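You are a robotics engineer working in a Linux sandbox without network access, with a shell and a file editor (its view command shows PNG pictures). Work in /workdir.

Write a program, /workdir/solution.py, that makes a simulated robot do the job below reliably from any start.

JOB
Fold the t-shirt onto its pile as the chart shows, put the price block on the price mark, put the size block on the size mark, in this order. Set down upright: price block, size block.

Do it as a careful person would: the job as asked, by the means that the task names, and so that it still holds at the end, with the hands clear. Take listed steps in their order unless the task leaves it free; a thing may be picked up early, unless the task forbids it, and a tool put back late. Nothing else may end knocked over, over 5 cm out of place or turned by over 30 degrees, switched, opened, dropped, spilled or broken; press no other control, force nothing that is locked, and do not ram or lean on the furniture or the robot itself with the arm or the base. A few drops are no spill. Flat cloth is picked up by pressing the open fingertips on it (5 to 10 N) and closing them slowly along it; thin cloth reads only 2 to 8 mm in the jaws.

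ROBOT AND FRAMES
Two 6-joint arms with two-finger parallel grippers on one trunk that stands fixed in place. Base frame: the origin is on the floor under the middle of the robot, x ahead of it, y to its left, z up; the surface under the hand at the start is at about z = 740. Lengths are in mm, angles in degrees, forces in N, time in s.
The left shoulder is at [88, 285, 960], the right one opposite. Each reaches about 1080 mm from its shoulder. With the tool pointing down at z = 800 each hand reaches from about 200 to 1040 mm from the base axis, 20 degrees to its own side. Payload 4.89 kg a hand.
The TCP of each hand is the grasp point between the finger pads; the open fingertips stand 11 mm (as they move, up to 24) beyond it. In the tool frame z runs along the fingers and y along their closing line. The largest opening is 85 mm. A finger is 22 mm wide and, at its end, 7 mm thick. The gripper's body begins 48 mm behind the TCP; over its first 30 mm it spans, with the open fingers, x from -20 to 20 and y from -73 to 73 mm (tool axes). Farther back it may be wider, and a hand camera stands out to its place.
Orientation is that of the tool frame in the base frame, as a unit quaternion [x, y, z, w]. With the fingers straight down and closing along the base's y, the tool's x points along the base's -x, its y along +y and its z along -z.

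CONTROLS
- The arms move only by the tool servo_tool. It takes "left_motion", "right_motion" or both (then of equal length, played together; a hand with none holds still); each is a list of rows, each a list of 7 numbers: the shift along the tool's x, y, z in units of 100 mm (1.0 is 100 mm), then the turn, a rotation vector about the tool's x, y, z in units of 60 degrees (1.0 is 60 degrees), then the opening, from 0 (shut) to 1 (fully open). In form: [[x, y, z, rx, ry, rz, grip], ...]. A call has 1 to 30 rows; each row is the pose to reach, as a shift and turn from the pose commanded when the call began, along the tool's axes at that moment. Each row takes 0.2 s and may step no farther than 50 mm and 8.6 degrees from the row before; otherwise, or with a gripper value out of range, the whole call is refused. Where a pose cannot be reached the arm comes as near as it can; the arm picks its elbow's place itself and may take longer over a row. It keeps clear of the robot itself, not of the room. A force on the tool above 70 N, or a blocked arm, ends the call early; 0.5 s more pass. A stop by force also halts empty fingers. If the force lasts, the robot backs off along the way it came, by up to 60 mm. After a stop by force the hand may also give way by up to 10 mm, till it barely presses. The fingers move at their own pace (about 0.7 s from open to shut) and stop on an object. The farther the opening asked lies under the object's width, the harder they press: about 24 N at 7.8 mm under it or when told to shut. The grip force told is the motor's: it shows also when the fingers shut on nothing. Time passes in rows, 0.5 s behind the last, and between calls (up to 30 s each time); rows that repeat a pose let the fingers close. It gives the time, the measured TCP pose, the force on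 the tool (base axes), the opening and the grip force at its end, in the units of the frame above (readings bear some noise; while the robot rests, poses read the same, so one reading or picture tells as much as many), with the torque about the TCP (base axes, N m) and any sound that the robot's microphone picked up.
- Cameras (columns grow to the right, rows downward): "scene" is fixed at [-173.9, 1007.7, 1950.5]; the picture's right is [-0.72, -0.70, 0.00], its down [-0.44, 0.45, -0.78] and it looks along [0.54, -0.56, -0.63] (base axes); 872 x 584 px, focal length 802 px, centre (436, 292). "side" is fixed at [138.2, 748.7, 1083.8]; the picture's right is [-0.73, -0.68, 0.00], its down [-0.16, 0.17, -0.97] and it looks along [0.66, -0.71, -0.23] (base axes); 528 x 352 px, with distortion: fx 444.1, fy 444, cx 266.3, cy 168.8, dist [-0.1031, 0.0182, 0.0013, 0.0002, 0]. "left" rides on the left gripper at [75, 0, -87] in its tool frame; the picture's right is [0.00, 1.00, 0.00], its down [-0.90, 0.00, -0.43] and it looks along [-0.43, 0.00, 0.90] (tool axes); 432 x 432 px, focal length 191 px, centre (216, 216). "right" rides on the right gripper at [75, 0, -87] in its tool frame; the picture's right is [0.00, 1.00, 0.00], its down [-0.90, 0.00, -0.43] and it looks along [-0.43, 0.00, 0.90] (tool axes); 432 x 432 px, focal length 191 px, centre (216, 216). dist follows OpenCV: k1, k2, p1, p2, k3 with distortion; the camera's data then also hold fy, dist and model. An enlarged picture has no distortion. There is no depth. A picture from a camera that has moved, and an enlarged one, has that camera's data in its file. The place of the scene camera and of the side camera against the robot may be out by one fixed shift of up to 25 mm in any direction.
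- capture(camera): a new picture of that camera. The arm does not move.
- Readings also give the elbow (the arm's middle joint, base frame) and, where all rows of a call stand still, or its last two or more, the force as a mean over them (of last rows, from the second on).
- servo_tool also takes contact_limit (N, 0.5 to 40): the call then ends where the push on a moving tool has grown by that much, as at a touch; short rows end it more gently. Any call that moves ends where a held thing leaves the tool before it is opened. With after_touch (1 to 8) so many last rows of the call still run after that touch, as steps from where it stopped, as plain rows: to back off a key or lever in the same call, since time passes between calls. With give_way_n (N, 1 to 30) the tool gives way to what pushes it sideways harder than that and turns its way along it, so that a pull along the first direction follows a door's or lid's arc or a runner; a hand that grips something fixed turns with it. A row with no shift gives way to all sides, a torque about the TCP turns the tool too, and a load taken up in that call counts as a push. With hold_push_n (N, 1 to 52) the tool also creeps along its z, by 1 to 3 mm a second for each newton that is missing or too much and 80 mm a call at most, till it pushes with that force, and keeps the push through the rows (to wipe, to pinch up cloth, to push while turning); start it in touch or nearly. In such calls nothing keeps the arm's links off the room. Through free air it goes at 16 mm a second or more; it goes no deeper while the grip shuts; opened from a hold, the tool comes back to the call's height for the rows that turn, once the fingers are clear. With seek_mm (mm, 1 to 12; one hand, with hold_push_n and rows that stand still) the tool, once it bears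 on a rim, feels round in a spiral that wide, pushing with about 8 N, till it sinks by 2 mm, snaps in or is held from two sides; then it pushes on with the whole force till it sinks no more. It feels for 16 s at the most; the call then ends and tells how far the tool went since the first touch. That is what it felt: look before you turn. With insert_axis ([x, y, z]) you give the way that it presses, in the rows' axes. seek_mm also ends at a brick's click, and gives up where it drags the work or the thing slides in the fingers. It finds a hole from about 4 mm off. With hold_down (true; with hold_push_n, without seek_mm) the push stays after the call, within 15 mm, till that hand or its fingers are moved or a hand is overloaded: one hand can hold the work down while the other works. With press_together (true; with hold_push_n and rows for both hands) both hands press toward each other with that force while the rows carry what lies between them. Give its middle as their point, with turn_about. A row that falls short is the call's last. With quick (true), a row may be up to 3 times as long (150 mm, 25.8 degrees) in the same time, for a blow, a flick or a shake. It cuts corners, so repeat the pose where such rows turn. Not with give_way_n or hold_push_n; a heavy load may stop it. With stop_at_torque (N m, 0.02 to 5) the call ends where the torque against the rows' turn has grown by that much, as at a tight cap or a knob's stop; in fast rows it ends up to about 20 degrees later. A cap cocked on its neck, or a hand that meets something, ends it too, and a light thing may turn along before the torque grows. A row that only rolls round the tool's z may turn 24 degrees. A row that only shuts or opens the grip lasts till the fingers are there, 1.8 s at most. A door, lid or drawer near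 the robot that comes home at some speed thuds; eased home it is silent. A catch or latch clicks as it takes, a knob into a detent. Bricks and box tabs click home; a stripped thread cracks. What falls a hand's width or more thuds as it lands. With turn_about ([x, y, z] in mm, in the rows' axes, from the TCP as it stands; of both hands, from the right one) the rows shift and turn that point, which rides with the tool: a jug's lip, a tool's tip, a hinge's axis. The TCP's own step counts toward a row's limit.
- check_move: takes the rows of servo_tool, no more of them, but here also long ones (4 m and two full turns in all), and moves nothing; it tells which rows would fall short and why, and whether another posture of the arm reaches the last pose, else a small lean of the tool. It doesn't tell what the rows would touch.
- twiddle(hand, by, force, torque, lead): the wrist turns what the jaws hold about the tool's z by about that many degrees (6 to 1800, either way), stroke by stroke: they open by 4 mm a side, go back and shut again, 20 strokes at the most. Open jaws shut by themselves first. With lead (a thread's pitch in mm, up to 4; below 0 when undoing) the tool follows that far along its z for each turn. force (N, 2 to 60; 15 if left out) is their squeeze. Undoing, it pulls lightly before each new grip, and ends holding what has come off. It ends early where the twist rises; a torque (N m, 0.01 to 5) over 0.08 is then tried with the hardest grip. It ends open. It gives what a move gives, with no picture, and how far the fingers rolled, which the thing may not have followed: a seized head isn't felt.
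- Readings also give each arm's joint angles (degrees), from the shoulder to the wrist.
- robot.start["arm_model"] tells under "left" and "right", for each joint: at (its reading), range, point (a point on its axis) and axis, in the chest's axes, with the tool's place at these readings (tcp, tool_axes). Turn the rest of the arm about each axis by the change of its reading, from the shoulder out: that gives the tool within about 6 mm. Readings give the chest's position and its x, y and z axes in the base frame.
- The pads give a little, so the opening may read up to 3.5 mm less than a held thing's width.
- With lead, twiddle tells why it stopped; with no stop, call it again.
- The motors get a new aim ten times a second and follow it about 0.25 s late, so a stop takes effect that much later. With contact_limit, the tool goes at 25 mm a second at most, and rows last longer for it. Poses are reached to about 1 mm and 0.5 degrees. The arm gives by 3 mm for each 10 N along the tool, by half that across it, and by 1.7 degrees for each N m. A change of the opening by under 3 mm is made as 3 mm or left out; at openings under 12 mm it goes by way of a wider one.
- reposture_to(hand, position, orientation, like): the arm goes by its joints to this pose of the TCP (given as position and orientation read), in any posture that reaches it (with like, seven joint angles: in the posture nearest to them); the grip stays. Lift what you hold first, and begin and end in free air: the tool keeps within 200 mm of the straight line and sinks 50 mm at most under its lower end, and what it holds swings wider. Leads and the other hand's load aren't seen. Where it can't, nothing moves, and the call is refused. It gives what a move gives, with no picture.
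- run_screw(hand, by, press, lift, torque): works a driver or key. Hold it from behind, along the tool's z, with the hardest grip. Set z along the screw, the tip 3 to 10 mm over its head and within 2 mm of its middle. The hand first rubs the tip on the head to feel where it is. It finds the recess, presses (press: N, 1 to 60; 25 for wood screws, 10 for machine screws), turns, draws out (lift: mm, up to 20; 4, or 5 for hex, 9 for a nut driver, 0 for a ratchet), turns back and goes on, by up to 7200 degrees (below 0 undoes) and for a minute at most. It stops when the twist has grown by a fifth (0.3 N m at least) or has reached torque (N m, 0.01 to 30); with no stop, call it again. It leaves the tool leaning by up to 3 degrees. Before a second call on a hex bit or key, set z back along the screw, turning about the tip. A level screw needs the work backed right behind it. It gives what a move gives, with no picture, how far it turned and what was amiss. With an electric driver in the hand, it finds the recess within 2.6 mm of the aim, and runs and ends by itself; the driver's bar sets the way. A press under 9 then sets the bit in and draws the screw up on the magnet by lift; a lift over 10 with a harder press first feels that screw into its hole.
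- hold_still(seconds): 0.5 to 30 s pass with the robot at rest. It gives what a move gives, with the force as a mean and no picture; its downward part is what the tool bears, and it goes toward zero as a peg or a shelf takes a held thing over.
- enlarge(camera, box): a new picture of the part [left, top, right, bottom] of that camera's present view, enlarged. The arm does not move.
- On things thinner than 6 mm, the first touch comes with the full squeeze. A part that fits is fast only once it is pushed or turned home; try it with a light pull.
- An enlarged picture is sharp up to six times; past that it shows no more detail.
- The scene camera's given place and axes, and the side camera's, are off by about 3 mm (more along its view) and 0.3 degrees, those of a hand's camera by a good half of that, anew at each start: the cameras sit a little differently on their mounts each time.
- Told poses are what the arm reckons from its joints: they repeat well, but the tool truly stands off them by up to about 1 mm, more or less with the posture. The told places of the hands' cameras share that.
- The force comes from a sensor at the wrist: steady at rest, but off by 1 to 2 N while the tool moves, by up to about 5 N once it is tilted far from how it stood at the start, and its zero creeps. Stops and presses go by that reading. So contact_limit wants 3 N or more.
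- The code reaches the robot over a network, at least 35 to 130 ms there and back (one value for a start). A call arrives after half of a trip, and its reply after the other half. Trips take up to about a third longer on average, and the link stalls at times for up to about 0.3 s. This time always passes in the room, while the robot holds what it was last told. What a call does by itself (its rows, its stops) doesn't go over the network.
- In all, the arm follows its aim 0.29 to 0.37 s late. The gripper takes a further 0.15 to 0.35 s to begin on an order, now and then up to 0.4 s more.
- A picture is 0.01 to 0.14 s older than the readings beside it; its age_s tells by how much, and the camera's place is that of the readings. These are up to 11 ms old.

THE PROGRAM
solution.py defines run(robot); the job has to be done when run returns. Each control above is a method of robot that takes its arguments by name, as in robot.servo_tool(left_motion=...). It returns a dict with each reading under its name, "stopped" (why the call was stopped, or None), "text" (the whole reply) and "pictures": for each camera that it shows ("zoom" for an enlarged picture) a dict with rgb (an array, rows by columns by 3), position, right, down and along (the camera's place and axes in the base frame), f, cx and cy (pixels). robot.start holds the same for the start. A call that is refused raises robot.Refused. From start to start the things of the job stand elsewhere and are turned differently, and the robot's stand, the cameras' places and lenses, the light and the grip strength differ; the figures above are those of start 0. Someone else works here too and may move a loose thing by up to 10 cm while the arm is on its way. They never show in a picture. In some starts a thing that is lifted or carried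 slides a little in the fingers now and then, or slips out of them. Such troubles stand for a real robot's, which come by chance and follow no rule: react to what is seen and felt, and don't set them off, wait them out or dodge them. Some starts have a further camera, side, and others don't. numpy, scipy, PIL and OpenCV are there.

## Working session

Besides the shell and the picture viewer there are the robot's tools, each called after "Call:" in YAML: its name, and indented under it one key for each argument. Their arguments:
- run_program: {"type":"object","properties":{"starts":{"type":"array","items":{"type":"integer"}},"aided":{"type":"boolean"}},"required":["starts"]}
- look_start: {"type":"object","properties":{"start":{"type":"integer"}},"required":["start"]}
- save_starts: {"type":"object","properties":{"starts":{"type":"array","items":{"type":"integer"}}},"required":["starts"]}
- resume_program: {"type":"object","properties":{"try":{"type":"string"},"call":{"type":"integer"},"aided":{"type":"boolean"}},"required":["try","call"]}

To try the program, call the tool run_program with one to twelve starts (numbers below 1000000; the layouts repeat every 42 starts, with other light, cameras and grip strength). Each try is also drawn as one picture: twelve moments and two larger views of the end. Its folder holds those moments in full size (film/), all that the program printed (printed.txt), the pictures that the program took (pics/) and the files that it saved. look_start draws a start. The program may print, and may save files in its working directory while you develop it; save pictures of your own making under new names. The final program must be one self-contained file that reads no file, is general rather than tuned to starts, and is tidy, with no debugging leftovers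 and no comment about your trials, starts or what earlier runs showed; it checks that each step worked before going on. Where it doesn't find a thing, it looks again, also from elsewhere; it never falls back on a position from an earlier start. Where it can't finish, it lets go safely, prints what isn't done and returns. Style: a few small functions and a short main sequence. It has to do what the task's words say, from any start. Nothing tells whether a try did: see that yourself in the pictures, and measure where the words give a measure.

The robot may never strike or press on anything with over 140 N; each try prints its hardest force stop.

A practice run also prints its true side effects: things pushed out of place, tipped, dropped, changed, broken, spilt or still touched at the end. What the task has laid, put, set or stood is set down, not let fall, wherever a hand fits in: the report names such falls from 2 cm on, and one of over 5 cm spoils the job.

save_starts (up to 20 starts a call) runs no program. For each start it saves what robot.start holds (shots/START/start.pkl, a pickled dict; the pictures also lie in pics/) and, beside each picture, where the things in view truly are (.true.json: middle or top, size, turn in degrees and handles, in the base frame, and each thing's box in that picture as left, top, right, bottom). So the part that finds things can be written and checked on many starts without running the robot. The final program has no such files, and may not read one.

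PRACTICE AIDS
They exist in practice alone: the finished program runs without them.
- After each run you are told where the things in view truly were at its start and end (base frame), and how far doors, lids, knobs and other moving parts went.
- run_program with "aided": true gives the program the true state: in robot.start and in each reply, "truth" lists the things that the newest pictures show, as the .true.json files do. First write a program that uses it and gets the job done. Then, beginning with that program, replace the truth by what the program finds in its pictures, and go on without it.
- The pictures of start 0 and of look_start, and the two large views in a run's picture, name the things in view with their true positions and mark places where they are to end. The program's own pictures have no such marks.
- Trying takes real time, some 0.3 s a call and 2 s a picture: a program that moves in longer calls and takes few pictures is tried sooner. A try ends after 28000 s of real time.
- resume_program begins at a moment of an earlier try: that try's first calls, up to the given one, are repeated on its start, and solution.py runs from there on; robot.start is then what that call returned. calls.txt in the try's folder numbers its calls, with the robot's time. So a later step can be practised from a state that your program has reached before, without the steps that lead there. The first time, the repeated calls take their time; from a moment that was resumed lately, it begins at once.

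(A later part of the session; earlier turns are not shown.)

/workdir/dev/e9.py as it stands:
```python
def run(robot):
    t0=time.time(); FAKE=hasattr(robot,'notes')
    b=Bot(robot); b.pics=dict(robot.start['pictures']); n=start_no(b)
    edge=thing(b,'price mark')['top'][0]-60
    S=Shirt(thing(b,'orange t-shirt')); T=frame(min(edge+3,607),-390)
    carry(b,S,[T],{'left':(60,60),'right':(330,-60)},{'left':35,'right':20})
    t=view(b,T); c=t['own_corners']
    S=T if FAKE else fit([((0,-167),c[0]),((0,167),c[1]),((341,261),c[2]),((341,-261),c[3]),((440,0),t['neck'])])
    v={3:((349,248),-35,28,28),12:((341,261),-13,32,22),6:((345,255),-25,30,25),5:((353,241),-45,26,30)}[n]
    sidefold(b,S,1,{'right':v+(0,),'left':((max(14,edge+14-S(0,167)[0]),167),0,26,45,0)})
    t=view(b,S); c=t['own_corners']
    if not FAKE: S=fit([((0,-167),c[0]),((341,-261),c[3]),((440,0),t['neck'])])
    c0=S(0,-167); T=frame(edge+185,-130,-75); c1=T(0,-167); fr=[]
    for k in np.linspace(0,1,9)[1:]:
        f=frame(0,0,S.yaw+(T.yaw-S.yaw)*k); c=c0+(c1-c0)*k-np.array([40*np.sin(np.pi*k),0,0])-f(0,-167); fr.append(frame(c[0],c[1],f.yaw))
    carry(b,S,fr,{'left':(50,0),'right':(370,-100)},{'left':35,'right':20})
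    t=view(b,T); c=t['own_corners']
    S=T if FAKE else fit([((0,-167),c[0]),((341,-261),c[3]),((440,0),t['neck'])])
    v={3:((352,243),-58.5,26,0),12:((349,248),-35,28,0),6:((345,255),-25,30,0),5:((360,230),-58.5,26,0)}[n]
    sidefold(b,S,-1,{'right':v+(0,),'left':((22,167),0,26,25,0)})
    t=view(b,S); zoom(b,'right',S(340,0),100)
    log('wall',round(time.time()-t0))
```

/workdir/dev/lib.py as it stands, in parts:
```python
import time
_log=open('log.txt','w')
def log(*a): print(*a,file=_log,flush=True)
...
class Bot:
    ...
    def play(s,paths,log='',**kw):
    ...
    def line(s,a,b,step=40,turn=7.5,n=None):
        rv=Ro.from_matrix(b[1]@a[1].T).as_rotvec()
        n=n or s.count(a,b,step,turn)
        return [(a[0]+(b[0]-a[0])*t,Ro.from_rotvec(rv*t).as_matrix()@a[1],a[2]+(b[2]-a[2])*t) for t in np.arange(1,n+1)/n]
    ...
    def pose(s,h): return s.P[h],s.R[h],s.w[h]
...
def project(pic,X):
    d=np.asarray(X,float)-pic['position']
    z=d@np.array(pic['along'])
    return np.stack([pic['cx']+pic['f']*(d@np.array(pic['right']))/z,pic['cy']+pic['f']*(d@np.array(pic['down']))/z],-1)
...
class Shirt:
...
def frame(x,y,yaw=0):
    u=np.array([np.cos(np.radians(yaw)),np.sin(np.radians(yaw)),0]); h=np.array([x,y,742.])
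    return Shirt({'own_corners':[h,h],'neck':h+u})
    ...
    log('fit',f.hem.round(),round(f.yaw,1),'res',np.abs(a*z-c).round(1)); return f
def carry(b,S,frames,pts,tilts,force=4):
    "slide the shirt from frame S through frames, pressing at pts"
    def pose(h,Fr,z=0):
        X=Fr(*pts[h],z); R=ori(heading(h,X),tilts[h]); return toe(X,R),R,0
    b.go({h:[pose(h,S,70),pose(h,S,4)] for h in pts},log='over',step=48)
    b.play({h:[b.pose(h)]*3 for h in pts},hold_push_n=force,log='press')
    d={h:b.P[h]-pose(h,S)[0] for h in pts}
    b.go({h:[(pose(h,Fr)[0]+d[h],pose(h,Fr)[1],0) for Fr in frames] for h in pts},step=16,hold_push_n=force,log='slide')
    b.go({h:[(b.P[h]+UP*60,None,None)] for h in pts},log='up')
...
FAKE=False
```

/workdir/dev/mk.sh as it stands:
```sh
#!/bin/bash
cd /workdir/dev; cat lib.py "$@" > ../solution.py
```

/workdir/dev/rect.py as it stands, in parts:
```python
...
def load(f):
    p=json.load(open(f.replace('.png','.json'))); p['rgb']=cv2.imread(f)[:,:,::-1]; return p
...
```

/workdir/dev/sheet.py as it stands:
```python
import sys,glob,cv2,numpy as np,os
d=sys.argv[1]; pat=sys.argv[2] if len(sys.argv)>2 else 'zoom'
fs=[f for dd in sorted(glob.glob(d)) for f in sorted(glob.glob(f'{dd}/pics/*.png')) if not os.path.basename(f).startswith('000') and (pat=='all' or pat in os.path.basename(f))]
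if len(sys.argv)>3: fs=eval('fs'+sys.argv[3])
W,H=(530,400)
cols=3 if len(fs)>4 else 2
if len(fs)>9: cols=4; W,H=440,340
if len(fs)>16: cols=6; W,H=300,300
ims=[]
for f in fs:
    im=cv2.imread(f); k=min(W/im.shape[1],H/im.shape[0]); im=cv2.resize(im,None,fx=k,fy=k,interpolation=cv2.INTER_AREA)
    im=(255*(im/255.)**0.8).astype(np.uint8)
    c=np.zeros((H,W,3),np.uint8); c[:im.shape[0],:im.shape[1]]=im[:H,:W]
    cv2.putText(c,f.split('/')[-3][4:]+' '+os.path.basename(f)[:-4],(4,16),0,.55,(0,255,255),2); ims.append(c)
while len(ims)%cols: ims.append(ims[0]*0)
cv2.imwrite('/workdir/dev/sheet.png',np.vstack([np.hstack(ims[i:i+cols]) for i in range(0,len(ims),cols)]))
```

View /workdir/dev/sheet.png

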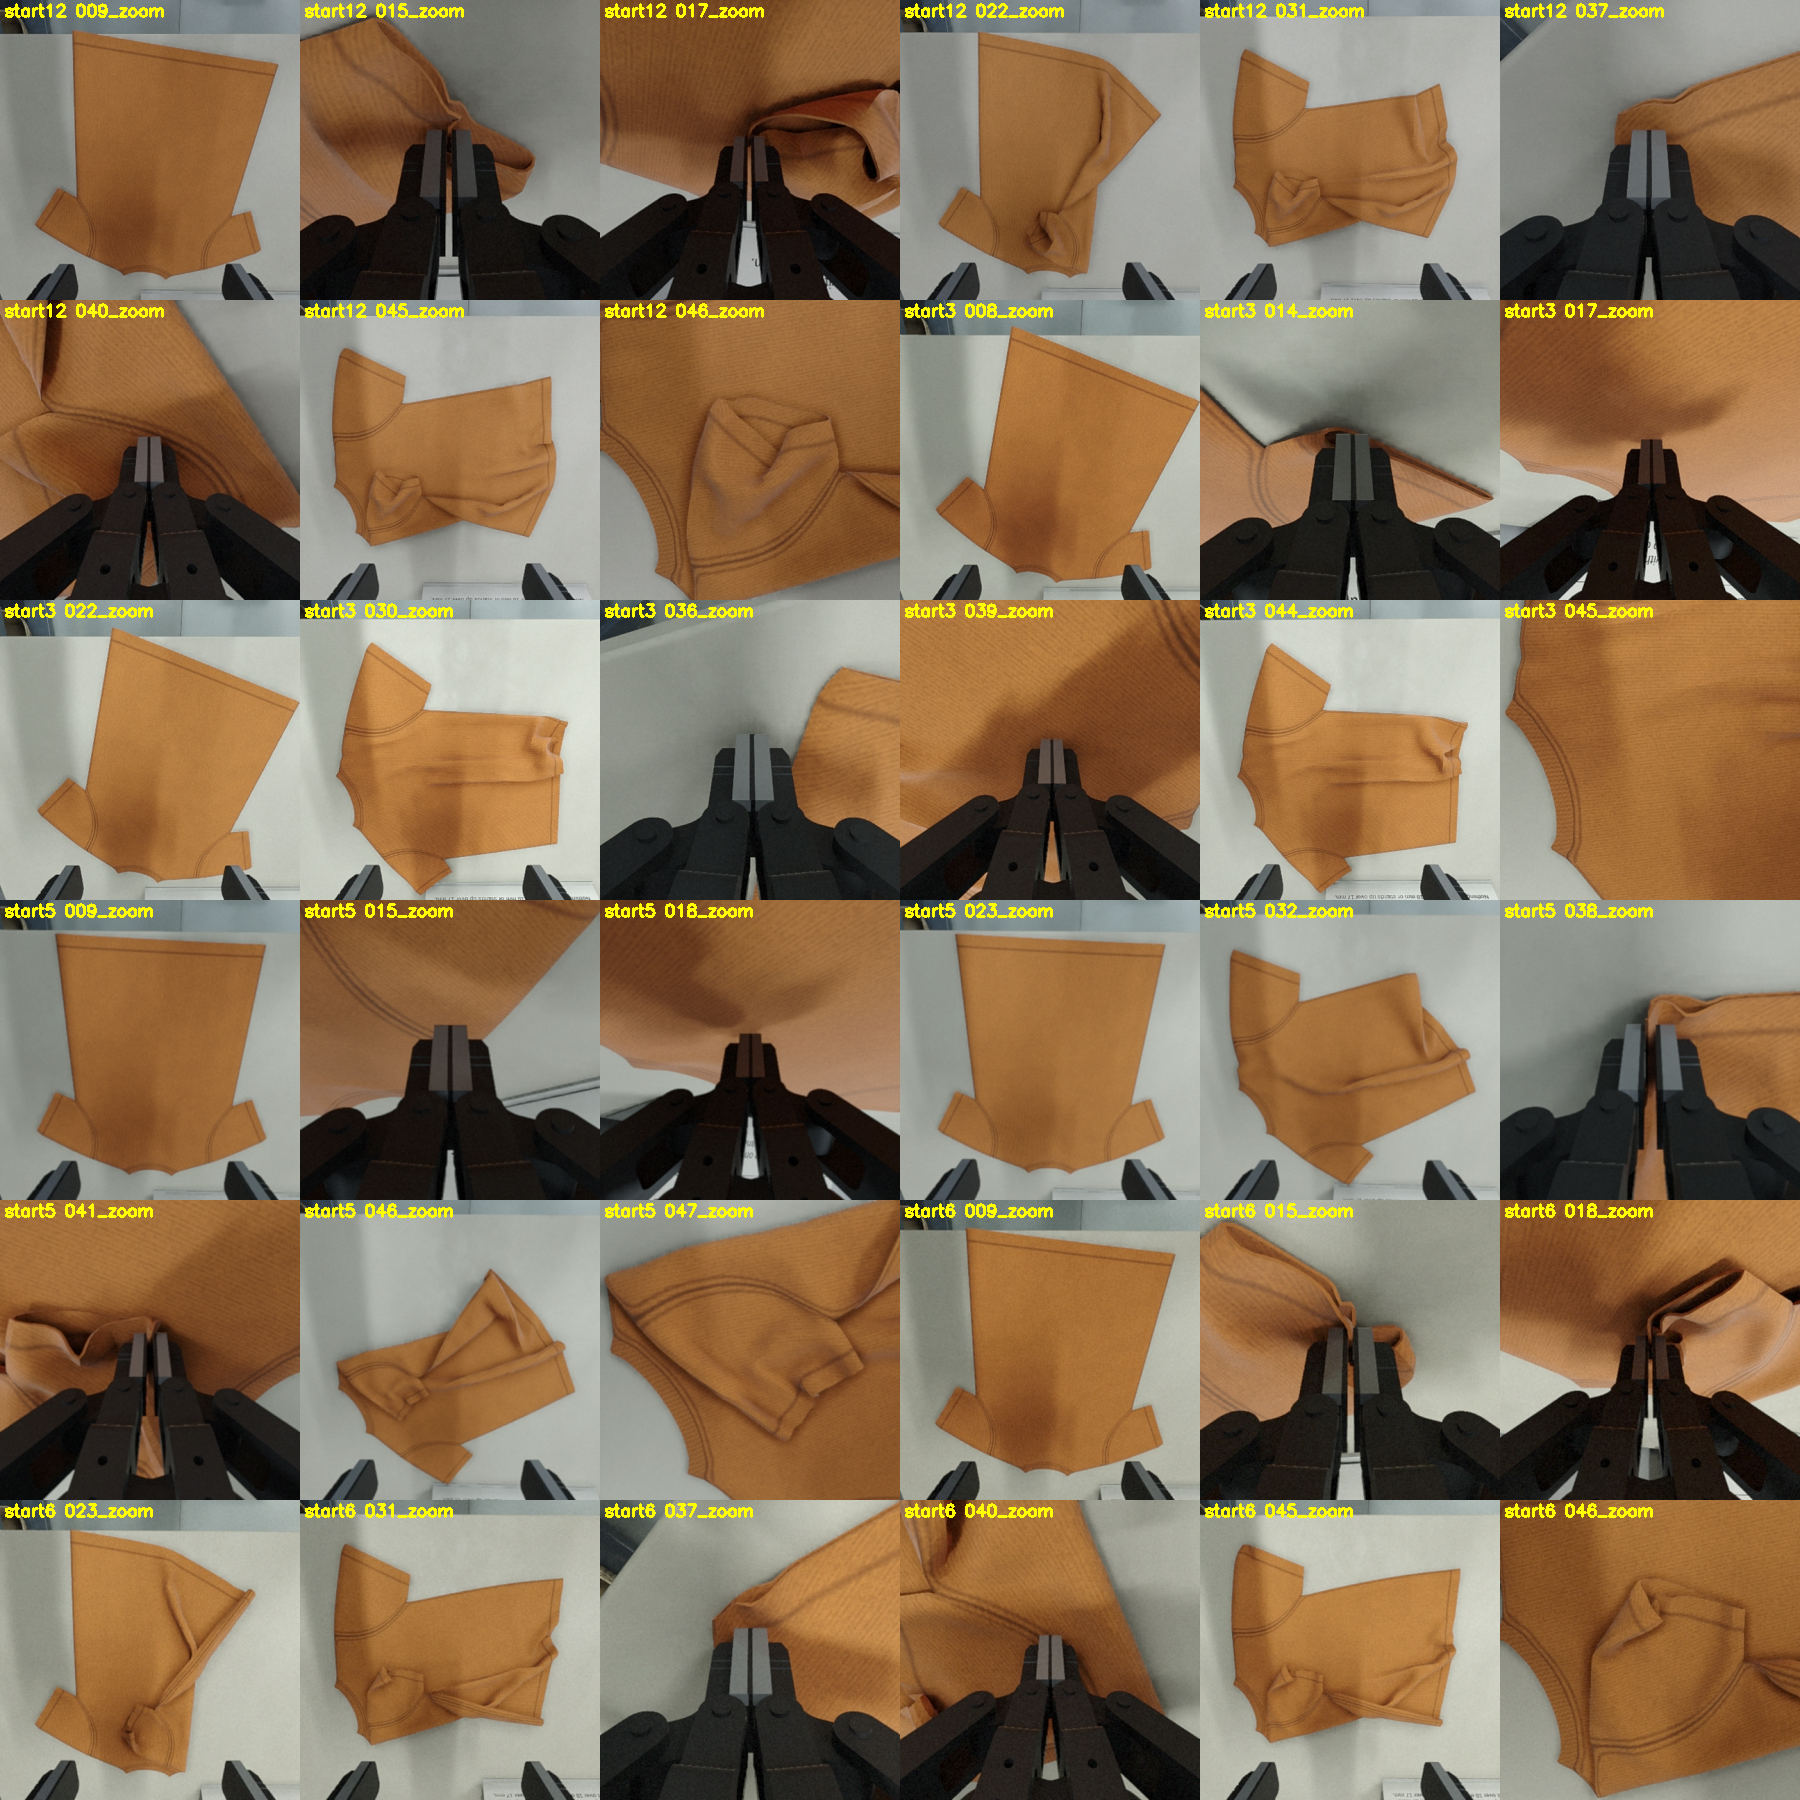

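```bash
cd /workdir/dev; python - <<'EOF'
s=open('lib.py').read()
s=s.replace("def carry(b,S,frames,pts,tilts,force=4)","def carry(b,S,frames,pts,tilts,force=8)")
s=s.replace("b.play({h:[b.pose(h)]*3 for h in pts},hold_push_n=force,log='press')","b.play({h:[b.pose(h)]*5 for h in pts},hold_push_n=force,log='press')")
s=s.replace("step=16,hold_push_n=force,log='slide')","step=20,log='slide')")
s=s.replace("[pose(h,S,70),pose(h,S,4)]","[pose(h,S,60),pose(h,S,2)]")
s+="FAKE=__name__=='<run_path>' and 'fake' in __import__('sys').argv[0]\n"
open('lib.py','w').write(s)
s=open('e9.py').read()
s=s.replace("; FAKE=hasattr(robot,'notes')","")
s=s.replace("{'left':(60,60),'right':(330,-60)}","{'left':(50,30),'right':(310,-150)}")
s=s.replace("{'left':(50,0),'right':(370,-100)}","{'left':(30,68),'right':(330,-150)}")
s=s.replace("5:((353,241),-45,26,30)","5:((349,248),-35,24,30)").replace("frame(min(edge+3,607),-390)","frame(min(edge+3,607),-400)")
open('e9.py','w').write(s)
EOF
./mk.sh e9.py; python fake.py 3 12 5 6
```

```text
start 3 time 50 calls 37
call 8: short {'right': 35} clear (-68, 'w3', 'elbow', 11) q [ 42.  54.  95. 186. 117.  35.] [ 23.  90.   2. 104. 115.  52.]
call 9: short {'right': 28} clear (-68, 'w3', 'elbow', 0) q [ 42.  54.  95. 186. 117.  35.] [ 23.  90.   2. 104. 115.  52.]
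call 10: short {} clear (-64, 'w3', 'elbow', 0) q [ 43.  55.  92. 183. 118.  36.] [ 22.  80.  22. 116. 114.  52.]
call 11: short {} clear (-14, 'w3', 'elbow', 0) q [ 43.  54.  92. 182. 118.  36.] [ 22.  79.  22. 116. 114.  52.]
call 26: short {'left': 312} clear (-15, 'w3', 'elbow', 9) q [ 54. 101.   2.  87. 112.  52.] [-14.  76.  20.  94.  89. -74.]
call 27: short {'left': 309} clear (150, 'w2', 'upper', 0) q [ 54. 101.   2.  87. 112.  52.] [-14.  76.  20.  94.  89. -74.]
call 28: short {'left': 300} clear (150, 'w2', 'upper', 0) q [ 53.  99.   2.  91. 112.  51.] [-13.  71.  31. 100.  89. -74.]
call 29: short {'left': 249} clear (146, 'w2', 'upper', 0) q [ 53.  98.   2.  91. 112.  51.] [-13.  71.  31.  99.  89. -74.]
call 31: short {'left': 220, 'left w3': 'low'} clear (4, 'w3', 'elbow', 15) q [ 49.  69.  42. 128. 109.  48.] [  5.  71.  32. 102.  90.  61.]
call 33: short {'right': 47} clear (-78, 'w2', 'elbow', 6) q [ 48.  61.  50. 128. 109.  47.] [ 6. 83.  2. 81. 90. 62.]
call 34: short {} clear (-40, 'w2', 'elbow', 0) q [ 20.  16. 100. 117.  90.  -0.] [ 2. 39. 48. 87. 90.  2.]
start 12 time 51 calls 37
call 8: short {} clear (-4, 'w3', 'elbow', 10) q [ 44.  55.  91. 181. 120.  39.] [ 20.  76.  29. 123. 103.  27.]
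call 9: short {} clear (14, 'w3', 'elbow', 0) q [ 44.  55.  91. 181. 120.  39.] [ 20.  76.  29. 123. 103.  27.]
call 10: short {} clear (17, 'w3', 'elbow', 0) q [ 45.  56.  88. 179. 121.  40.] [ 19.  73.  35. 126. 103.  26.]
call 26: short {'left': 389, 'right': 10} clear (-8, 'w3', 'elbow', 9) q [ 54. 104.   2.  81. 112.  54.] [-14.  82.   9.  88.  88. -54.]
call 27: short {'left': 385} clear (152, 'w2', 'upper', 0) q [ 54. 104.   2.  81. 112.  54.] [-14.  82.   9.  88.  88. -54.]
call 28: short {'left': 376} clear (157, 'w2', 'upper', 0) q [ 53. 102.   2.  85. 112.  54.] [-13.  75.  23.  96.  88. -53.]
call 29: short {'left': 331} clear (159, 'w2', 'upper', 0) q [ 53. 101.   2.  84. 112.  54.] [-13.  75.  22.  95.  88. -53.]
call 31: short {'left': 292, 'left w3': 'low'} clear (-8, 'w3', 'fore', 15) q [ 49.  73.  33. 122. 110.  52.] [  4.  72.  29. 101.  90.  35.]
call 33: short {'right': 12} clear (-94, 'w2', 'elbow', 6) q [ 48.  64.  43. 123. 110.  50.] [ 6. 81.  2. 82. 90. 36.]
call 34: short {} clear (-36, 'w2', 'elbow', 0) q [ 20.  16. 100. 117.  90.  -0.] [ 1. 39. 48. 87. 90.  1.]
start 5 time 51 calls 37
call 8: short {'right': 89, 'right w3': 'low', 'right grip': 'low', 'right cam': 'low'} clear (-62, 'w2', 'elbow', 9) q [ 43.  56.  88. 182. 118.  36.] [ 21.  94.   2. 104. 116.  50.]
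call 9: short {'right': 87, 'right w3': 'low', 'right grip': 'low', 'right cam': 'low'} clear (-57, 'w2', 'elbow', 0) q [ 43.  56.  88. 182. 118.  36.] [ 21.  94.   2. 104. 116.  50.]
call 10: short {'right': 67, 'right grip': 'low', 'right cam': 'low'} clear (-66, 'w3', 'elbow', 1) q [ 44.  57.  85. 179. 118.  37.] [ 21.  83.  16. 116. 116.  50.]
call 11: short {} clear (-34, 'w3', 'elbow', 0) q [ 44.  56.  86. 179. 118.  37.] [ 21.  82.  17. 115. 116.  50.]
call 13: short {} clear (11, 'w3', 'elbow', 0) q [ 49.  64.  65. 162. 123.  41.] [ -8.  61.  62. 146.  69. -41.]
call 26: short {'left': 407, 'right': 148, 'right w3': 'low', 'right grip': 'low', 'right cam': 'low'} clear (-26, 'w3', 'elbow', 9) q [ 53. 104.   2.  81. 111.  51.] [-14.  92.   2.  78.  89. -75.]
call 27: short {'left': 403, 'right': 131, 'right w3': 'low', 'right grip': 'low', 'right cam': 'low'} clear (116, 'w2', 'upper', 0) q [ 53. 104.   2.  81. 111.  51.] [-14.  92.   2.  78.  89. -75.]
call 28: short {'left': 395, 'right': 116, 'right w3': 'low', 'right grip': 'low'} clear (117, 'w2', 'upper', 0) q [ 53. 103.   2.  85. 111.  51.] [-13.  85.   2.  85.  89. -74.]
call 29: short {'left': 352} clear (125, 'w2', 'upper', 0) q [ 53. 102.   2.  84. 111.  51.] [-13.  85.   2.  84.  89. -74.]
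call 31: short {'left': 316, 'left w3': 'low', 'left grip': 'low'} clear (-27, 'w3', 'elbow', 14) q [ 49.  76.  28. 120. 109.  48.] [ 3. 78. 17. 95. 90. 59.]
call 33: short {'right': 174, 'right w3': 'low', 'right grip': 'low'} clear (-96, 'w1', 'elbow', 4) q [ 48.  66.  39. 122. 109.  47.] [ 3. 89.  2. 74. 90. 60.]
call 34: short {'right': 97} clear (-35, 'w2', 'elbow', 0) q [ 20.  16. 100. 117.  90.  -0.] [ 0. 42. 43. 85. 90.  0.]
start 6 time 51 calls 37
call 8: short {} clear (-19, 'w3', 'elbow', 9) q [ 44.  55.  90. 182. 119.  38.] [ 21.  78.  25. 120. 109.  39.]
call 9: short {} clear (-1, 'w3', 'elbow', 0) q [ 44.  55.  90. 182. 119.  38.] [ 21.  78.  25. 120. 109.  39.]
call 10: short {} clear (3, 'w3', 'elbow', 0) q [ 45.  56.  87. 179. 120.  39.] [ 20.  74.  33. 125. 109.  39.]
call 11: short {} clear (22, 'w3', 'elbow', 0) q [ 45.  55.  87. 178. 120.  39.] [ 20.  74.  33. 124. 109.  39.]
call 26: short {'left': 396} clear (5, 'w3', 'elbow', 9) q [ 54. 104.   2.  81. 112.  53.] [-15.  77.  19.  94.  88. -44.]
call 27: short {'left': 392} clear (177, 'w2', 'upper', 0) q [ 54. 104.   2.  81. 112.  53.] [-15.  77.  19.  94.  88. -44.]
call 28: short {'left': 383} clear (175, 'w2', 'upper', 3) q [ 53. 102.   2.  85. 112.  53.] [-14.  73.  27.  98.  88. -43.]
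call 29: short {'left': 339} clear (170, 'w2', 'upper', 0) q [ 53. 102.   2.  84. 112.  53.] [-14.  73.  26.  97.  88. -43.]
call 31: short {'left': 301, 'left w3': 'low'} clear (-5, 'w3', 'fore', 15) q [ 50.  74.  31. 121. 110.  50.] [  4.  71.  30. 102.  90.  25.]
call 33: short {} clear (-64, 'w2', 'elbow', 6) q [ 48.  65.  42. 123. 109.  49.] [ 5. 76. 13. 88. 90. 27.]
call 34: short {} clear (-24, 'w2', 'elbow', 0) q [ 20.  16. 100. 117.  90.  -0.] [ 1. 39. 48. 87. 90.  1.]
```

Call:
run_program:
  starts: [3,12]
  aided: true

```text
start 3: the program ran to its end; ended at 61 s after 37 calls; force stops 0; side effects: none; picture: runs/012_start3/film.png
truly, at the start (base frame, mm): orange t-shirt middle [835.0, -262.0, 742.0], its own corners (two of the hem, then the upper outer ends) [[608.0, -434.0, 742.0], [600.0, -101.0, 742.0], [944.0, -7.0, 743.0], [956.0, -512.0, 743.0]], the middle of its top edge [1038.0, -257.0, 742.0], 100% lying open; price block middle [794.0, 312.0, 757.0], turned 150.0 degrees; price mark top [647.0, 190.0, 740.0], turned -90.0 degrees; size block middle [657.0, 362.0, 757.0], turned 30.0 degrees; size mark top [647.0, 95.0, 740.0], turned -90.0 degrees; folded orange t-shirt middle [827.0, 129.0, 792.0], turned -86.0 degrees; folded orange t-shirt middle [840.0, 131.0, 771.0], turned -85.0 degrees; folded orange t-shirt middle [834.0, 134.0, 750.0], turned -88.0 degrees
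truly, at the end (base frame, mm): orange t-shirt middle [827.0, -355.0, 748.0], its own corners (two of the hem, then the upper outer ends) [[736.0, -147.0, 754.0], [786.0, -133.0, 758.0], [796.0, -461.0, 754.0], [931.0, -441.0, 764.0]], the middle of its top edge [878.0, -548.0, 742.0], 46% lying open; price block middle [794.0, 312.0, 757.0], turned 150.0 degrees; price mark top [647.0, 190.0, 740.0], turned -90.0 degrees; size block middle [657.0, 362.0, 757.0], turned 30.0 degrees; size mark top [647.0, 95.0, 740.0], turned -90.0 degrees; folded orange t-shirt middle [827.0, 129.0, 792.0], turned -86.0 degrees; folded orange t-shirt middle [840.0, 131.0, 771.0], turned -85.0 degrees; folded orange t-shirt middle [834.0, 134.0, 750.0], turned -88.0 degrees; folding chart middle [1169.0, -196.0, 879.0], turned -90.0 degrees

start 12: the program ran to its end; ended at 61 s after 37 calls; force stops 0; side effects: none; picture: runs/012_start12/film.png
truly, at the start (base frame, mm): orange t-shirt middle [840.0, -269.0, 742.0], its own corners (two of the hem, then the upper outer ends) [[620.0, -451.0, 742.0], [598.0, -119.0, 742.0], [938.0, -9.0, 743.0], [972.0, -513.0, 743.0]], the middle of its top edge [1042.0, -255.0, 742.0], 100% lying open; price block middle [767.0, 283.0, 757.0], turned -113.0 degrees; price mark top [647.0, 190.0, 740.0], turned -90.0 degrees; size block middle [885.0, 335.0, 757.0], turned -173.0 degrees; size mark top [647.0, 95.0, 740.0], turned -90.0 degrees; folded orange t-shirt middle [795.0, 112.0, 792.0], turned -84.0 degrees; folded orange t-shirt middle [808.0, 116.0, 771.0], turned -83.0 degrees; folded orange t-shirt middle [801.0, 119.0, 750.0], turned -86.0 degrees
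truly, at the end (base frame, mm): orange t-shirt middle [829.0, -351.0, 747.0], its own corners (two of the hem, then the upper outer ends) [[745.0, -144.0, 759.0], [798.0, -134.0, 757.0], [792.0, -453.0, 758.0], [928.0, -436.0, 764.0]], the middle of its top edge [880.0, -545.0, 742.0], 47% lying open; price block middle [767.0, 283.0, 757.0], turned -113.0 degrees; price mark top [647.0, 190.0, 740.0], turned -90.0 degrees; size block middle [885.0, 335.0, 757.0], turned -173.0 degrees; size mark top [647.0, 95.0, 740.0], turned -90.0 degrees; folded orange t-shirt middle [795.0, 112.0, 792.0], turned -84.0 degrees; folded orange t-shirt middle [808.0, 116.0, 771.0], turned -83.0 degrees; folded orange t-shirt middle [801.0, 119.0, 750.0], turned -86.0 degrees; folding chart middle [1179.0, -205.0, 879.0], turned -91.0 degrees
```

```bash
cd /workdir; for s in 3 12; do echo == $s; grep -E "pinch|fit|truth|wall|slide|arc" runs/012_start$s/log.txt | cut -c1-150; done; python dev/sheet.py 'runs/012*' zoom
```

```text
== 3
[3] slide t=7.6 l [638.9, -366.8, 767.9] err [-0.   0.8  0.1] F [-0.4, 2.2, 5.8] w 0.0 f 26.1  real 14.6
[3] slide t=7.6 r [904.7, -548.7, 768.2] err [0.6 1.6 0.1] F [-1.2, 2.0, 6.5] w 0.0 f 27.3  real 14.6
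truth 747.0 [[592.0, -566.0, 742.0], [590.0, -236.0, 742.0], [935.0, -146.0, 742.0], [939.0, -650.0, 742.0]] [1024.0, -398.0, 742.0]
fit [ 592. -401.  742.] 0.4 res [ 2.1  2.1  9.7 10.3  7.6]
[10] pinch t=18.1 r [924.4, -172.5, 767.5] err [ 1.4 -0.4  1.4] F [-1.8, 1.0, 6.9] w 1.9 f 35.9  real 12.4
[10] pinch t=18.1 l [599.2, -258.0, 766.7] err [ 1.8 -0.5  1.5] F [-1.9, 3.8, 7.4] w 2.2 f 35.9  real 12.4
[13] arc t=23.0 r [923.6, -439.4, 779.6] err [0.  1.  1.2] F [-0.3, -0.4, -0.8] w 1.9 f 35.1  real 23.3
[13] arc t=23.0 l [596.1, -358.0, 777.4] err [ 0.  -0.1  0.6] F [-2.1, 1.2, 0.5] w 2.2 f 36.5  real 23.3
truth 766.0 [[592.0, -554.0, 742.0], [593.0, -371.0, 761.0], [924.0, -451.0, 754.0], [936.0, -641.0, 742.0]] [1024.0, -388.0, 742.0]
fit [ 588. -389.  742.] 0.8 res [2. 5. 7.]
[21] slide t=38.5 l [840.0, -140.9, 769.5] err [-0.3 -0.4 -0.2] F [-2.6, -0.7, 6.4] w 0.0 f 25.9  real 27.9
[21] slide t=38.5 r [717.5, -488.0, 768.2] err [1.7 0.2 0.1] F [0.4, -1.0, 9.1] w 0.0 f 28.9  real 27.9
truth 765.0 [[611.0, -176.0, 742.0], [797.0, -134.0, 760.0], [790.0, -463.0, 753.0], [624.0, -537.0, 742.0]] [877.0, -549.0, 742.0]
fit [ 769. -131.  742.] -73.9 res [ 3.  12.7 14.7]
[28] pinch t=48.3 r [640.4, -513.6, 766.0] err [ 0.4 -1.4  2.3] F [-0.8, -2.3, 8.2] w 3.3 f 36.1  real 12.0
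[28] pinch t=48.3 l [640.3, -195.1, 767.9] err [ 0.9 -1.2  1.3] F [-2.1, -0.1, 6.9] w 1.9 f 35.3  real 12.0
[31] arc t=53.4 r [903.9, -433.9, 777.4] err [-0.1  1.3  1.4] F [-0.5, 0.2, 0.8] w 3.3 f 35.7  real 24.2
[31] arc t=53.4 l [733.2, -164.7, 779.1] err [-0.3 -0.9  0.7] F [-1.0, 0.0, 0.9] w 1.9 f 35.5  real 24.2
truth 771.0 [[736.0, -147.0, 754.0], [786.0, -133.0, 758.0], [796.0, -461.0, 754.0], [931.0, -441.0, 764.0]] [878.0, -548.0, 742.0]
wall 243
== 12
[3] slide t=7.9 l [640.1, -367.9, 767.1] err [ 0.7  0.6 -0.1] F [1.6, 0.7, 6.1] w 0.0 f 17.5  real 13.7
[3] slide t=7.9 r [904.6, -548.7, 767.9] err [0.9 0.8 0.1] F [0.5, 3.2, 8.8] w 0.0 f 15.4  real 13.7
truth 747.0 [[593.0, -561.0, 742.0], [591.0, -235.0, 742.0], [937.0, -145.0, 742.0], [938.0, -649.0, 742.0]] [1025.0, -397.0, 742.0]
fit [ 592. -398.  742.] 0.2 res [4.1 4.1 9.9 9.8 7.4]
[10] pinch t=18.1 r [928.5, -165.8, 766.8] err [0.8 0.6 1. ] F [0.7, 2.7, 6.2] w 2.5 f 20.7  real 10.4
[10] pinch t=18.1 l [604.7, -256.1, 765.5] err [1.9 0.3 1.2] F [1.0, 1.0, 11.6] w 1.9 f 20.7  real 10.4
[13] arc t=23.0 r [928.7, -443.4, 778.8] err [ 1.2 -0.8  0.4] F [0.1, 1.3, 1.1] w 1.9 f 20.8  real 20.6
[13] arc t=23.0 l [597.9, -355.7, 777.5] err [ 0.8 -0.7  0.7] F [1.5, -1.5, 2.8] w 1.9 f 20.5  real 20.6
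truth 765.0 [[595.0, -555.0, 742.0], [596.0, -358.0, 753.0], [925.0, -461.0, 753.0], [941.0, -639.0, 742.0]] [1026.0, -386.0, 742.0]
fit [ 591. -390.  742.] 1.2 res [1.8 5.7 7.4]
[21] slide t=38.8 l [843.7, -141.7, 768.5] err [ 0.3 -1.2 -0.2] F [-1.0, -2.6, 9.2] w 0.0 f 16.9  real 25.9
[21] slide t=38.8 r [718.0, -489.0, 767.8] err [ 0.4 -0.4 -0.1] F [1.8, 0.6, 6.5] w 0.0 f 16.6  real 25.9
truth 768.0 [[622.0, -170.0, 742.0], [805.0, -137.0, 758.0], [785.0, -459.0, 753.0], [623.0, -529.0, 742.0]] [884.0, -544.0, 742.0]
fit [ 779. -126.  742.] -74.8 res [ 4.2  8.6 12.2]
[28] pinch t=50.5 r [649.6, -507.8, 765.8] err [ 0.1 -0.6  2.1] F [-0.9, -1.5, 8.8] w 3.1 f 21.1  real 13.5
[28] pinch t=50.5 l [647.5, -186.6, 766.7] err [-0.4 -1.7  0.9] F [-0.6, -1.6, 8.9] w 1.9 f 20.1  real 13.5
[31] arc t=55.3 r [905.7, -436.0, 777.6] err [-0.3  0.2  1.6] F [-0.1, 0.0, 0.5] w 3.1 f 21.4  real 22.5
[31] arc t=55.3 l [743.6, -157.7, 779.1] err [0.3 0.3 0.7] F [0.6, -0.8, 0.8] w 1.9 f 20.5  real 22.5
truth 766.0 [[745.0, -144.0, 759.0], [798.0, -134.0, 757.0], [792.0, -453.0, 758.0], [928.0, -436.0, 764.0]] [880.0, -545.0, 742.0]
wall 230
```

View /workdir/dev/sheet.png

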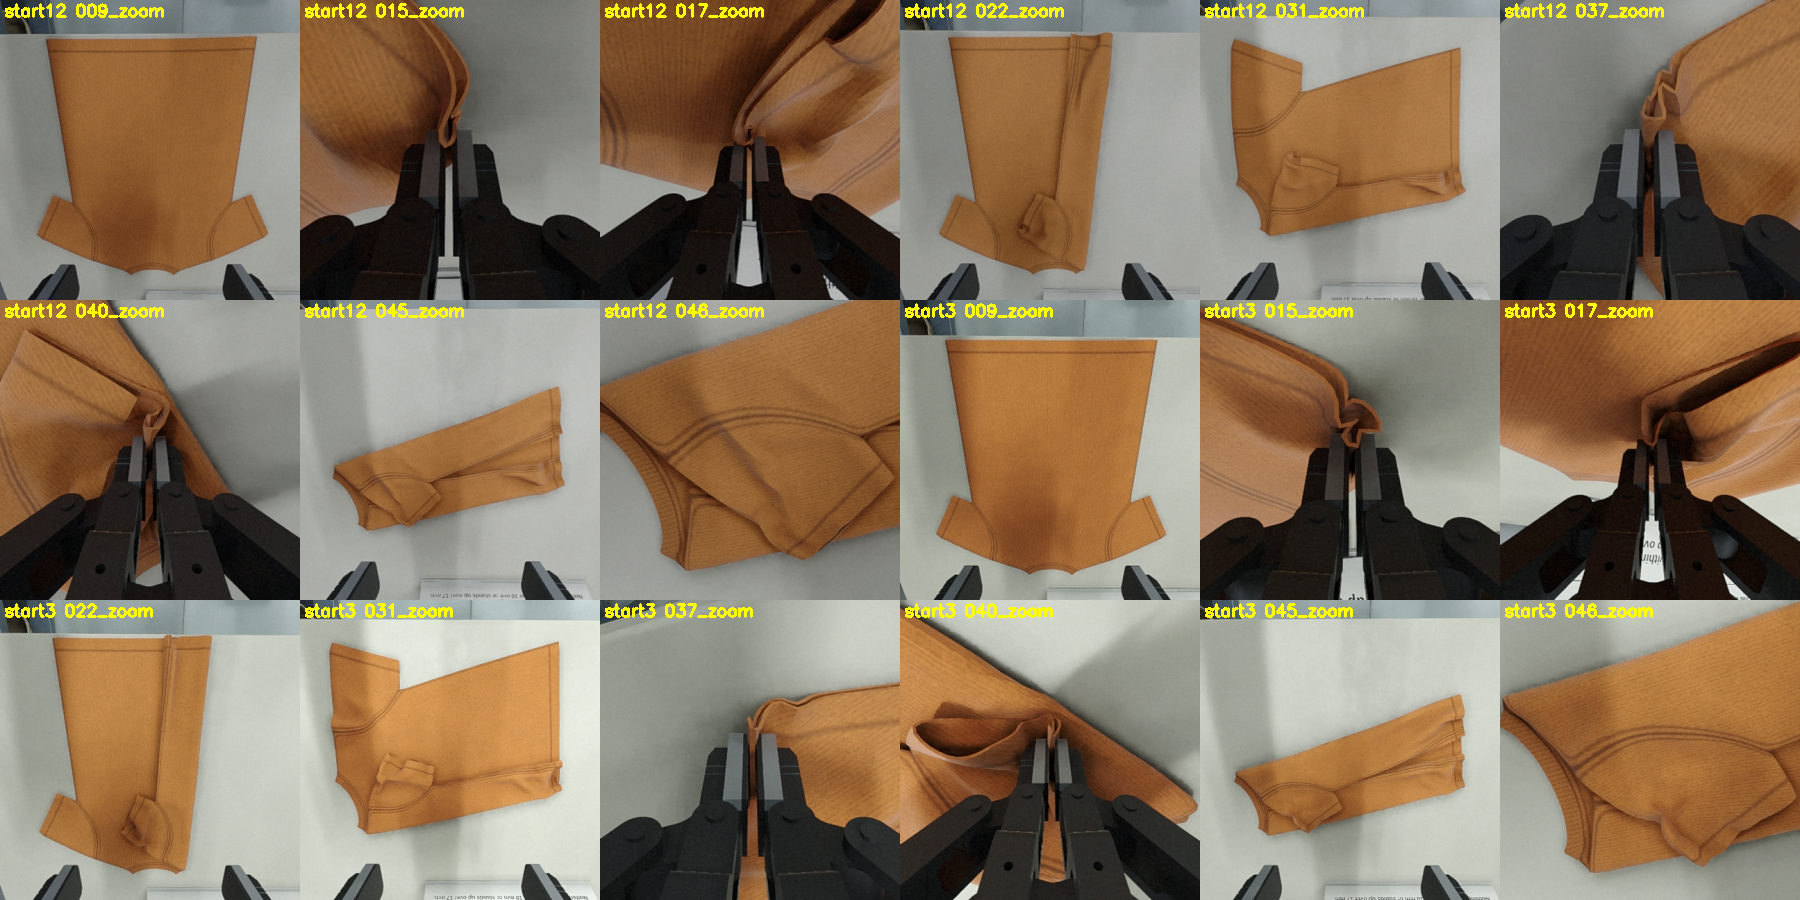

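```bash
cd /workdir; ls runs/012_start3/pics | head -60; cat runs/012_start3/pics/009_zoom.json; echo; cat runs/012_start3/calls.txt | cut -c1-100 | head -50; python -c "
import cv2,glob
for f in sorted(glob.glob('runs/012_start3/pics/*.png')): print(f,cv2.imread(f).shape)"
```

```text
000_left.json
000_left.png
000_right.json
000_right.png
000_scene.json
000_scene.png
000_side.json
000_side.png
008_right.json
008_right.png
009_zoom.json
009_zoom.png
015_zoom.json
015_zoom.png
017_zoom.json
017_zoom.png
021_right.json
021_right.png
022_zoom.json
022_zoom.png
030_right.json
030_right.png
031_zoom.json
031_zoom.png
037_zoom.json
037_zoom.png
040_zoom.json
040_zoom.png
044_right.json
044_right.png
045_zoom.json
045_zoom.png
046_zoom.json
046_zoom.png
{"position": [725.1, -399.1, 1157.4], "right": [-0.0058, 1.0, 0.0], "down": [0.9034, 0.0052, 0.4288], "along": [0.4288, 0.0024, -0.9034], "f": 295.6, "cx": 216.8, "cy": 332.9, "age_s": 0.028}
1 3.5 s servo_tool
2 5.3 s servo_tool
3 7.6 s servo_tool
4 8.8 s servo_tool
5 11.7 s servo_tool
6 11.8 s capture
7 11.8 s enlarge
8 14.5 s servo_tool
9 16.2 s servo_tool
10 18.1 s servo_tool
11 19.0 s servo_tool
12 19.1 s enlarge
13 23.0 s servo_tool
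14 23.1 s enlarge
15 25.4 s servo_tool
16 29.0 s servo_tool
17 29.1 s capture
18 29.1 s enlarge
19 32.3 s servo_tool
20 34.0 s servo_tool
21 38.5 s servo_tool
22 39.7 s servo_tool
23 42.2 s servo_tool
24 42.3 s capture
25 42.3 s enlarge
26 44.9 s servo_tool
27 46.4 s servo_tool
28 48.3 s servo_tool
29 49.3 s servo_tool
30 49.3 s enlarge
31 53.4 s servo_tool
32 53.4 s enlarge
33 55.6 s servo_tool
34 60.6 s servo_tool
35 60.7 s capture
36 60.7 s enlarge
37 60.8 s enlarge
runs/012_start3/pics/000_left.png (432, 432, 3)
runs/012_start3/pics/000_right.png (432, 432, 3)
runs/012_start3/pics/000_scene.png (584, 872, 3)
runs/012_start3/pics/000_side.png (352, 528, 3)
runs/012_start3/pics/008_right.png (432, 432, 3)
runs/012_start3/pics/009_zoom.png (432, 432, 3)
runs/012_start3/pics/015_zoom.png (432, 432, 3)
runs/012_start3/pics/017_zoom.png (432, 432, 3)
runs/012_start3/pics/021_right.png (432, 432, 3)
runs/012_start3/pics/022_zoom.png (432, 432, 3)
runs/012_start3/pics/030_right.png (432, 432, 3)
runs/012_start3/pics/031_zoom.png (432, 432, 3)
runs/012_start3/pics/037_zoom.png (432, 432, 3)
runs/012_start3/pics/040_zoom.png (432, 432, 3)
runs/012_start3/pics/044_right.png (432, 432, 3)
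runs/012_start3/pics/045_zoom.png (432, 432, 3)
runs/012_start3/pics/046_zoom.png (432, 432, 3)
```

```bash
cd /workdir/dev; cat > vis.py <<'EOF'
from scipy import ndimage, optimize
def unproject(pic,px,z):
    px=np.asarray(px,float)
    d=np.array(pic['along'])+(px[...,:1]-pic['cx'])/pic['f']*np.array(pic['right'])+(px[...,1:]-pic['cy'])/pic['f']*np.array(pic['down'])
    return pic['position']+d*((z-pic['position'][2])/d[...,2:])
def balanced(pic):
    rgb=cv2.GaussianBlur(pic['rgb'],(0,0),.8).astype(float)+2
    lum=rgb.mean(2); pale=(np.ptp(rgb,axis=2)<.3*lum)&(lum>60)
    return rgb/np.median(rgb[pale],axis=0) if pale.sum()>500 else rgb/160
def orange(pic):
    r,g,b=np.moveaxis(balanced(pic),2,0)
    m=((r-b)>.27*(r+b))&(g<.82*r)&(r>.1)
    return ndimage.binary_opening(m,iterations=1)
def outline(pic,X,z):
    "points of the rim of the orange patch at X, where pale table shows beside it"
    m=ndimage.binary_fill_holes(orange(pic)); lab,n=ndimage.label(m)
    _,idx=ndimage.distance_transform_edt(~m,return_indices=True)
    c,r=np.clip(project(pic,X),0,np.array(m.shape[::-1])-1).astype(int)
    m=lab==lab[idx[0][r,c],idx[1][r,c]]
    big=cv2.resize(m.astype(np.float32),None,fx=3,fy=3,interpolation=cv2.INTER_LINEAR)
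    big=(cv2.GaussianBlur(big,(0,0),2)>.46).astype(np.uint8)
    c=(max(cv2.findContours(big,cv2.RETR_EXTERNAL,cv2.CHAIN_APPROX_NONE)[0],key=len)[::3,0]+.5)/3
    inside=((c>2)&(c<np.array(m.shape[::-1])-2)).all(1)
    return unproject(pic,c[inside],z)[:,:2]
EOF
cat > /tmp/v1.py <<'EOF'
import sys; sys.path.insert(0,'/workdir/dev')
from rect import load
exec(open('/workdir/dev/lib.py').read().replace("open('log.txt','w')","None")); exec(open('/workdir/dev/vis.py').read())
ims=[]
for run,fs,frs in(('012_start3',('009','022','031','045'),[frame(591,-401,.4),frame(589,-387.5,.3),frame(769,-131,-75),frame(769,-131,-75)]),('012_start12',('009','022','031','045'),[frame(592,-398,.2),frame(591,-390,.5),frame(779,-126,-75),frame(779,-126,-75)])):
  for f,S in zip(fs,frs):
    pic=load(f'/workdir/runs/{run}/pics/{f}_zoom.png'); P=outline(pic,S(220,0),744)
    Q=(P-S.hem[:2])@np.array([S.u[:2],S.v[:2]]).T
    im=np.full((540,600,3),255,np.uint8)
    for k in range(-300,600,50): cv2.line(im,(0,500-k),(600,500-k),(220,220,220)); cv2.line(im,(300-k,0),(300-k,540),(220,220,220))
    for a,s in Q: cv2.circle(im,(int(round(300-s)),int(round(500-a))),0,(0,0,200))
    ims.append(im)
    if f=='009':
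        print(cv2.approxPolyDP(Q.astype(np.float32),2,True)[:,0].round())
cv2.imwrite('/workdir/dev/t.png',np.vstack([np.hstack(ims[:4]),np.hstack(ims[4:])]))
EOF
python /tmp/v1.py | tr '\n' ' '
```

```text
[[   4. -161.]  [ 260. -164.]  [ 263. -167.]  [ 250. -196.]  [ 253. -204.]  [ 331. -253.]  [ 336. -254.]  [ 345. -248.]  [ 399. -157.]  [ 433.  -72.]  [ 448.  -50.]  [ 436.  -26.]  [ 432.    1.]  [ 436.   28.]  [ 448.   54.]  [ 434.   73.]  [ 404.  153.]  [ 392.  176.]  [ 343.  257.]  [ 336.  259.]  [ 253.  207.]  [ 252.  200.]  [ 265.  172.]  [ 261.  167.]  [   5.  165.]] [[   2.  161.]  [  -0.  146.]  [   3. -163.]  [ 259. -168.]  [ 263. -171.]  [ 249. -203.]  [ 252. -208.]  [ 337. -260.]  [ 346. -254.]  [ 396. -168.]  [ 438.  -68.]  [ 448.  -55.]  [ 434.  -17.]  [ 434.   17.]  [ 449.   52.]  [ 437.   66.]  [ 398.  162.]  [ 347.  250.]  [ 336.  258.]  [ 251.  204.]  [ 250.  198.]  [ 263.  168.]  [ 259.  165.]] 
```

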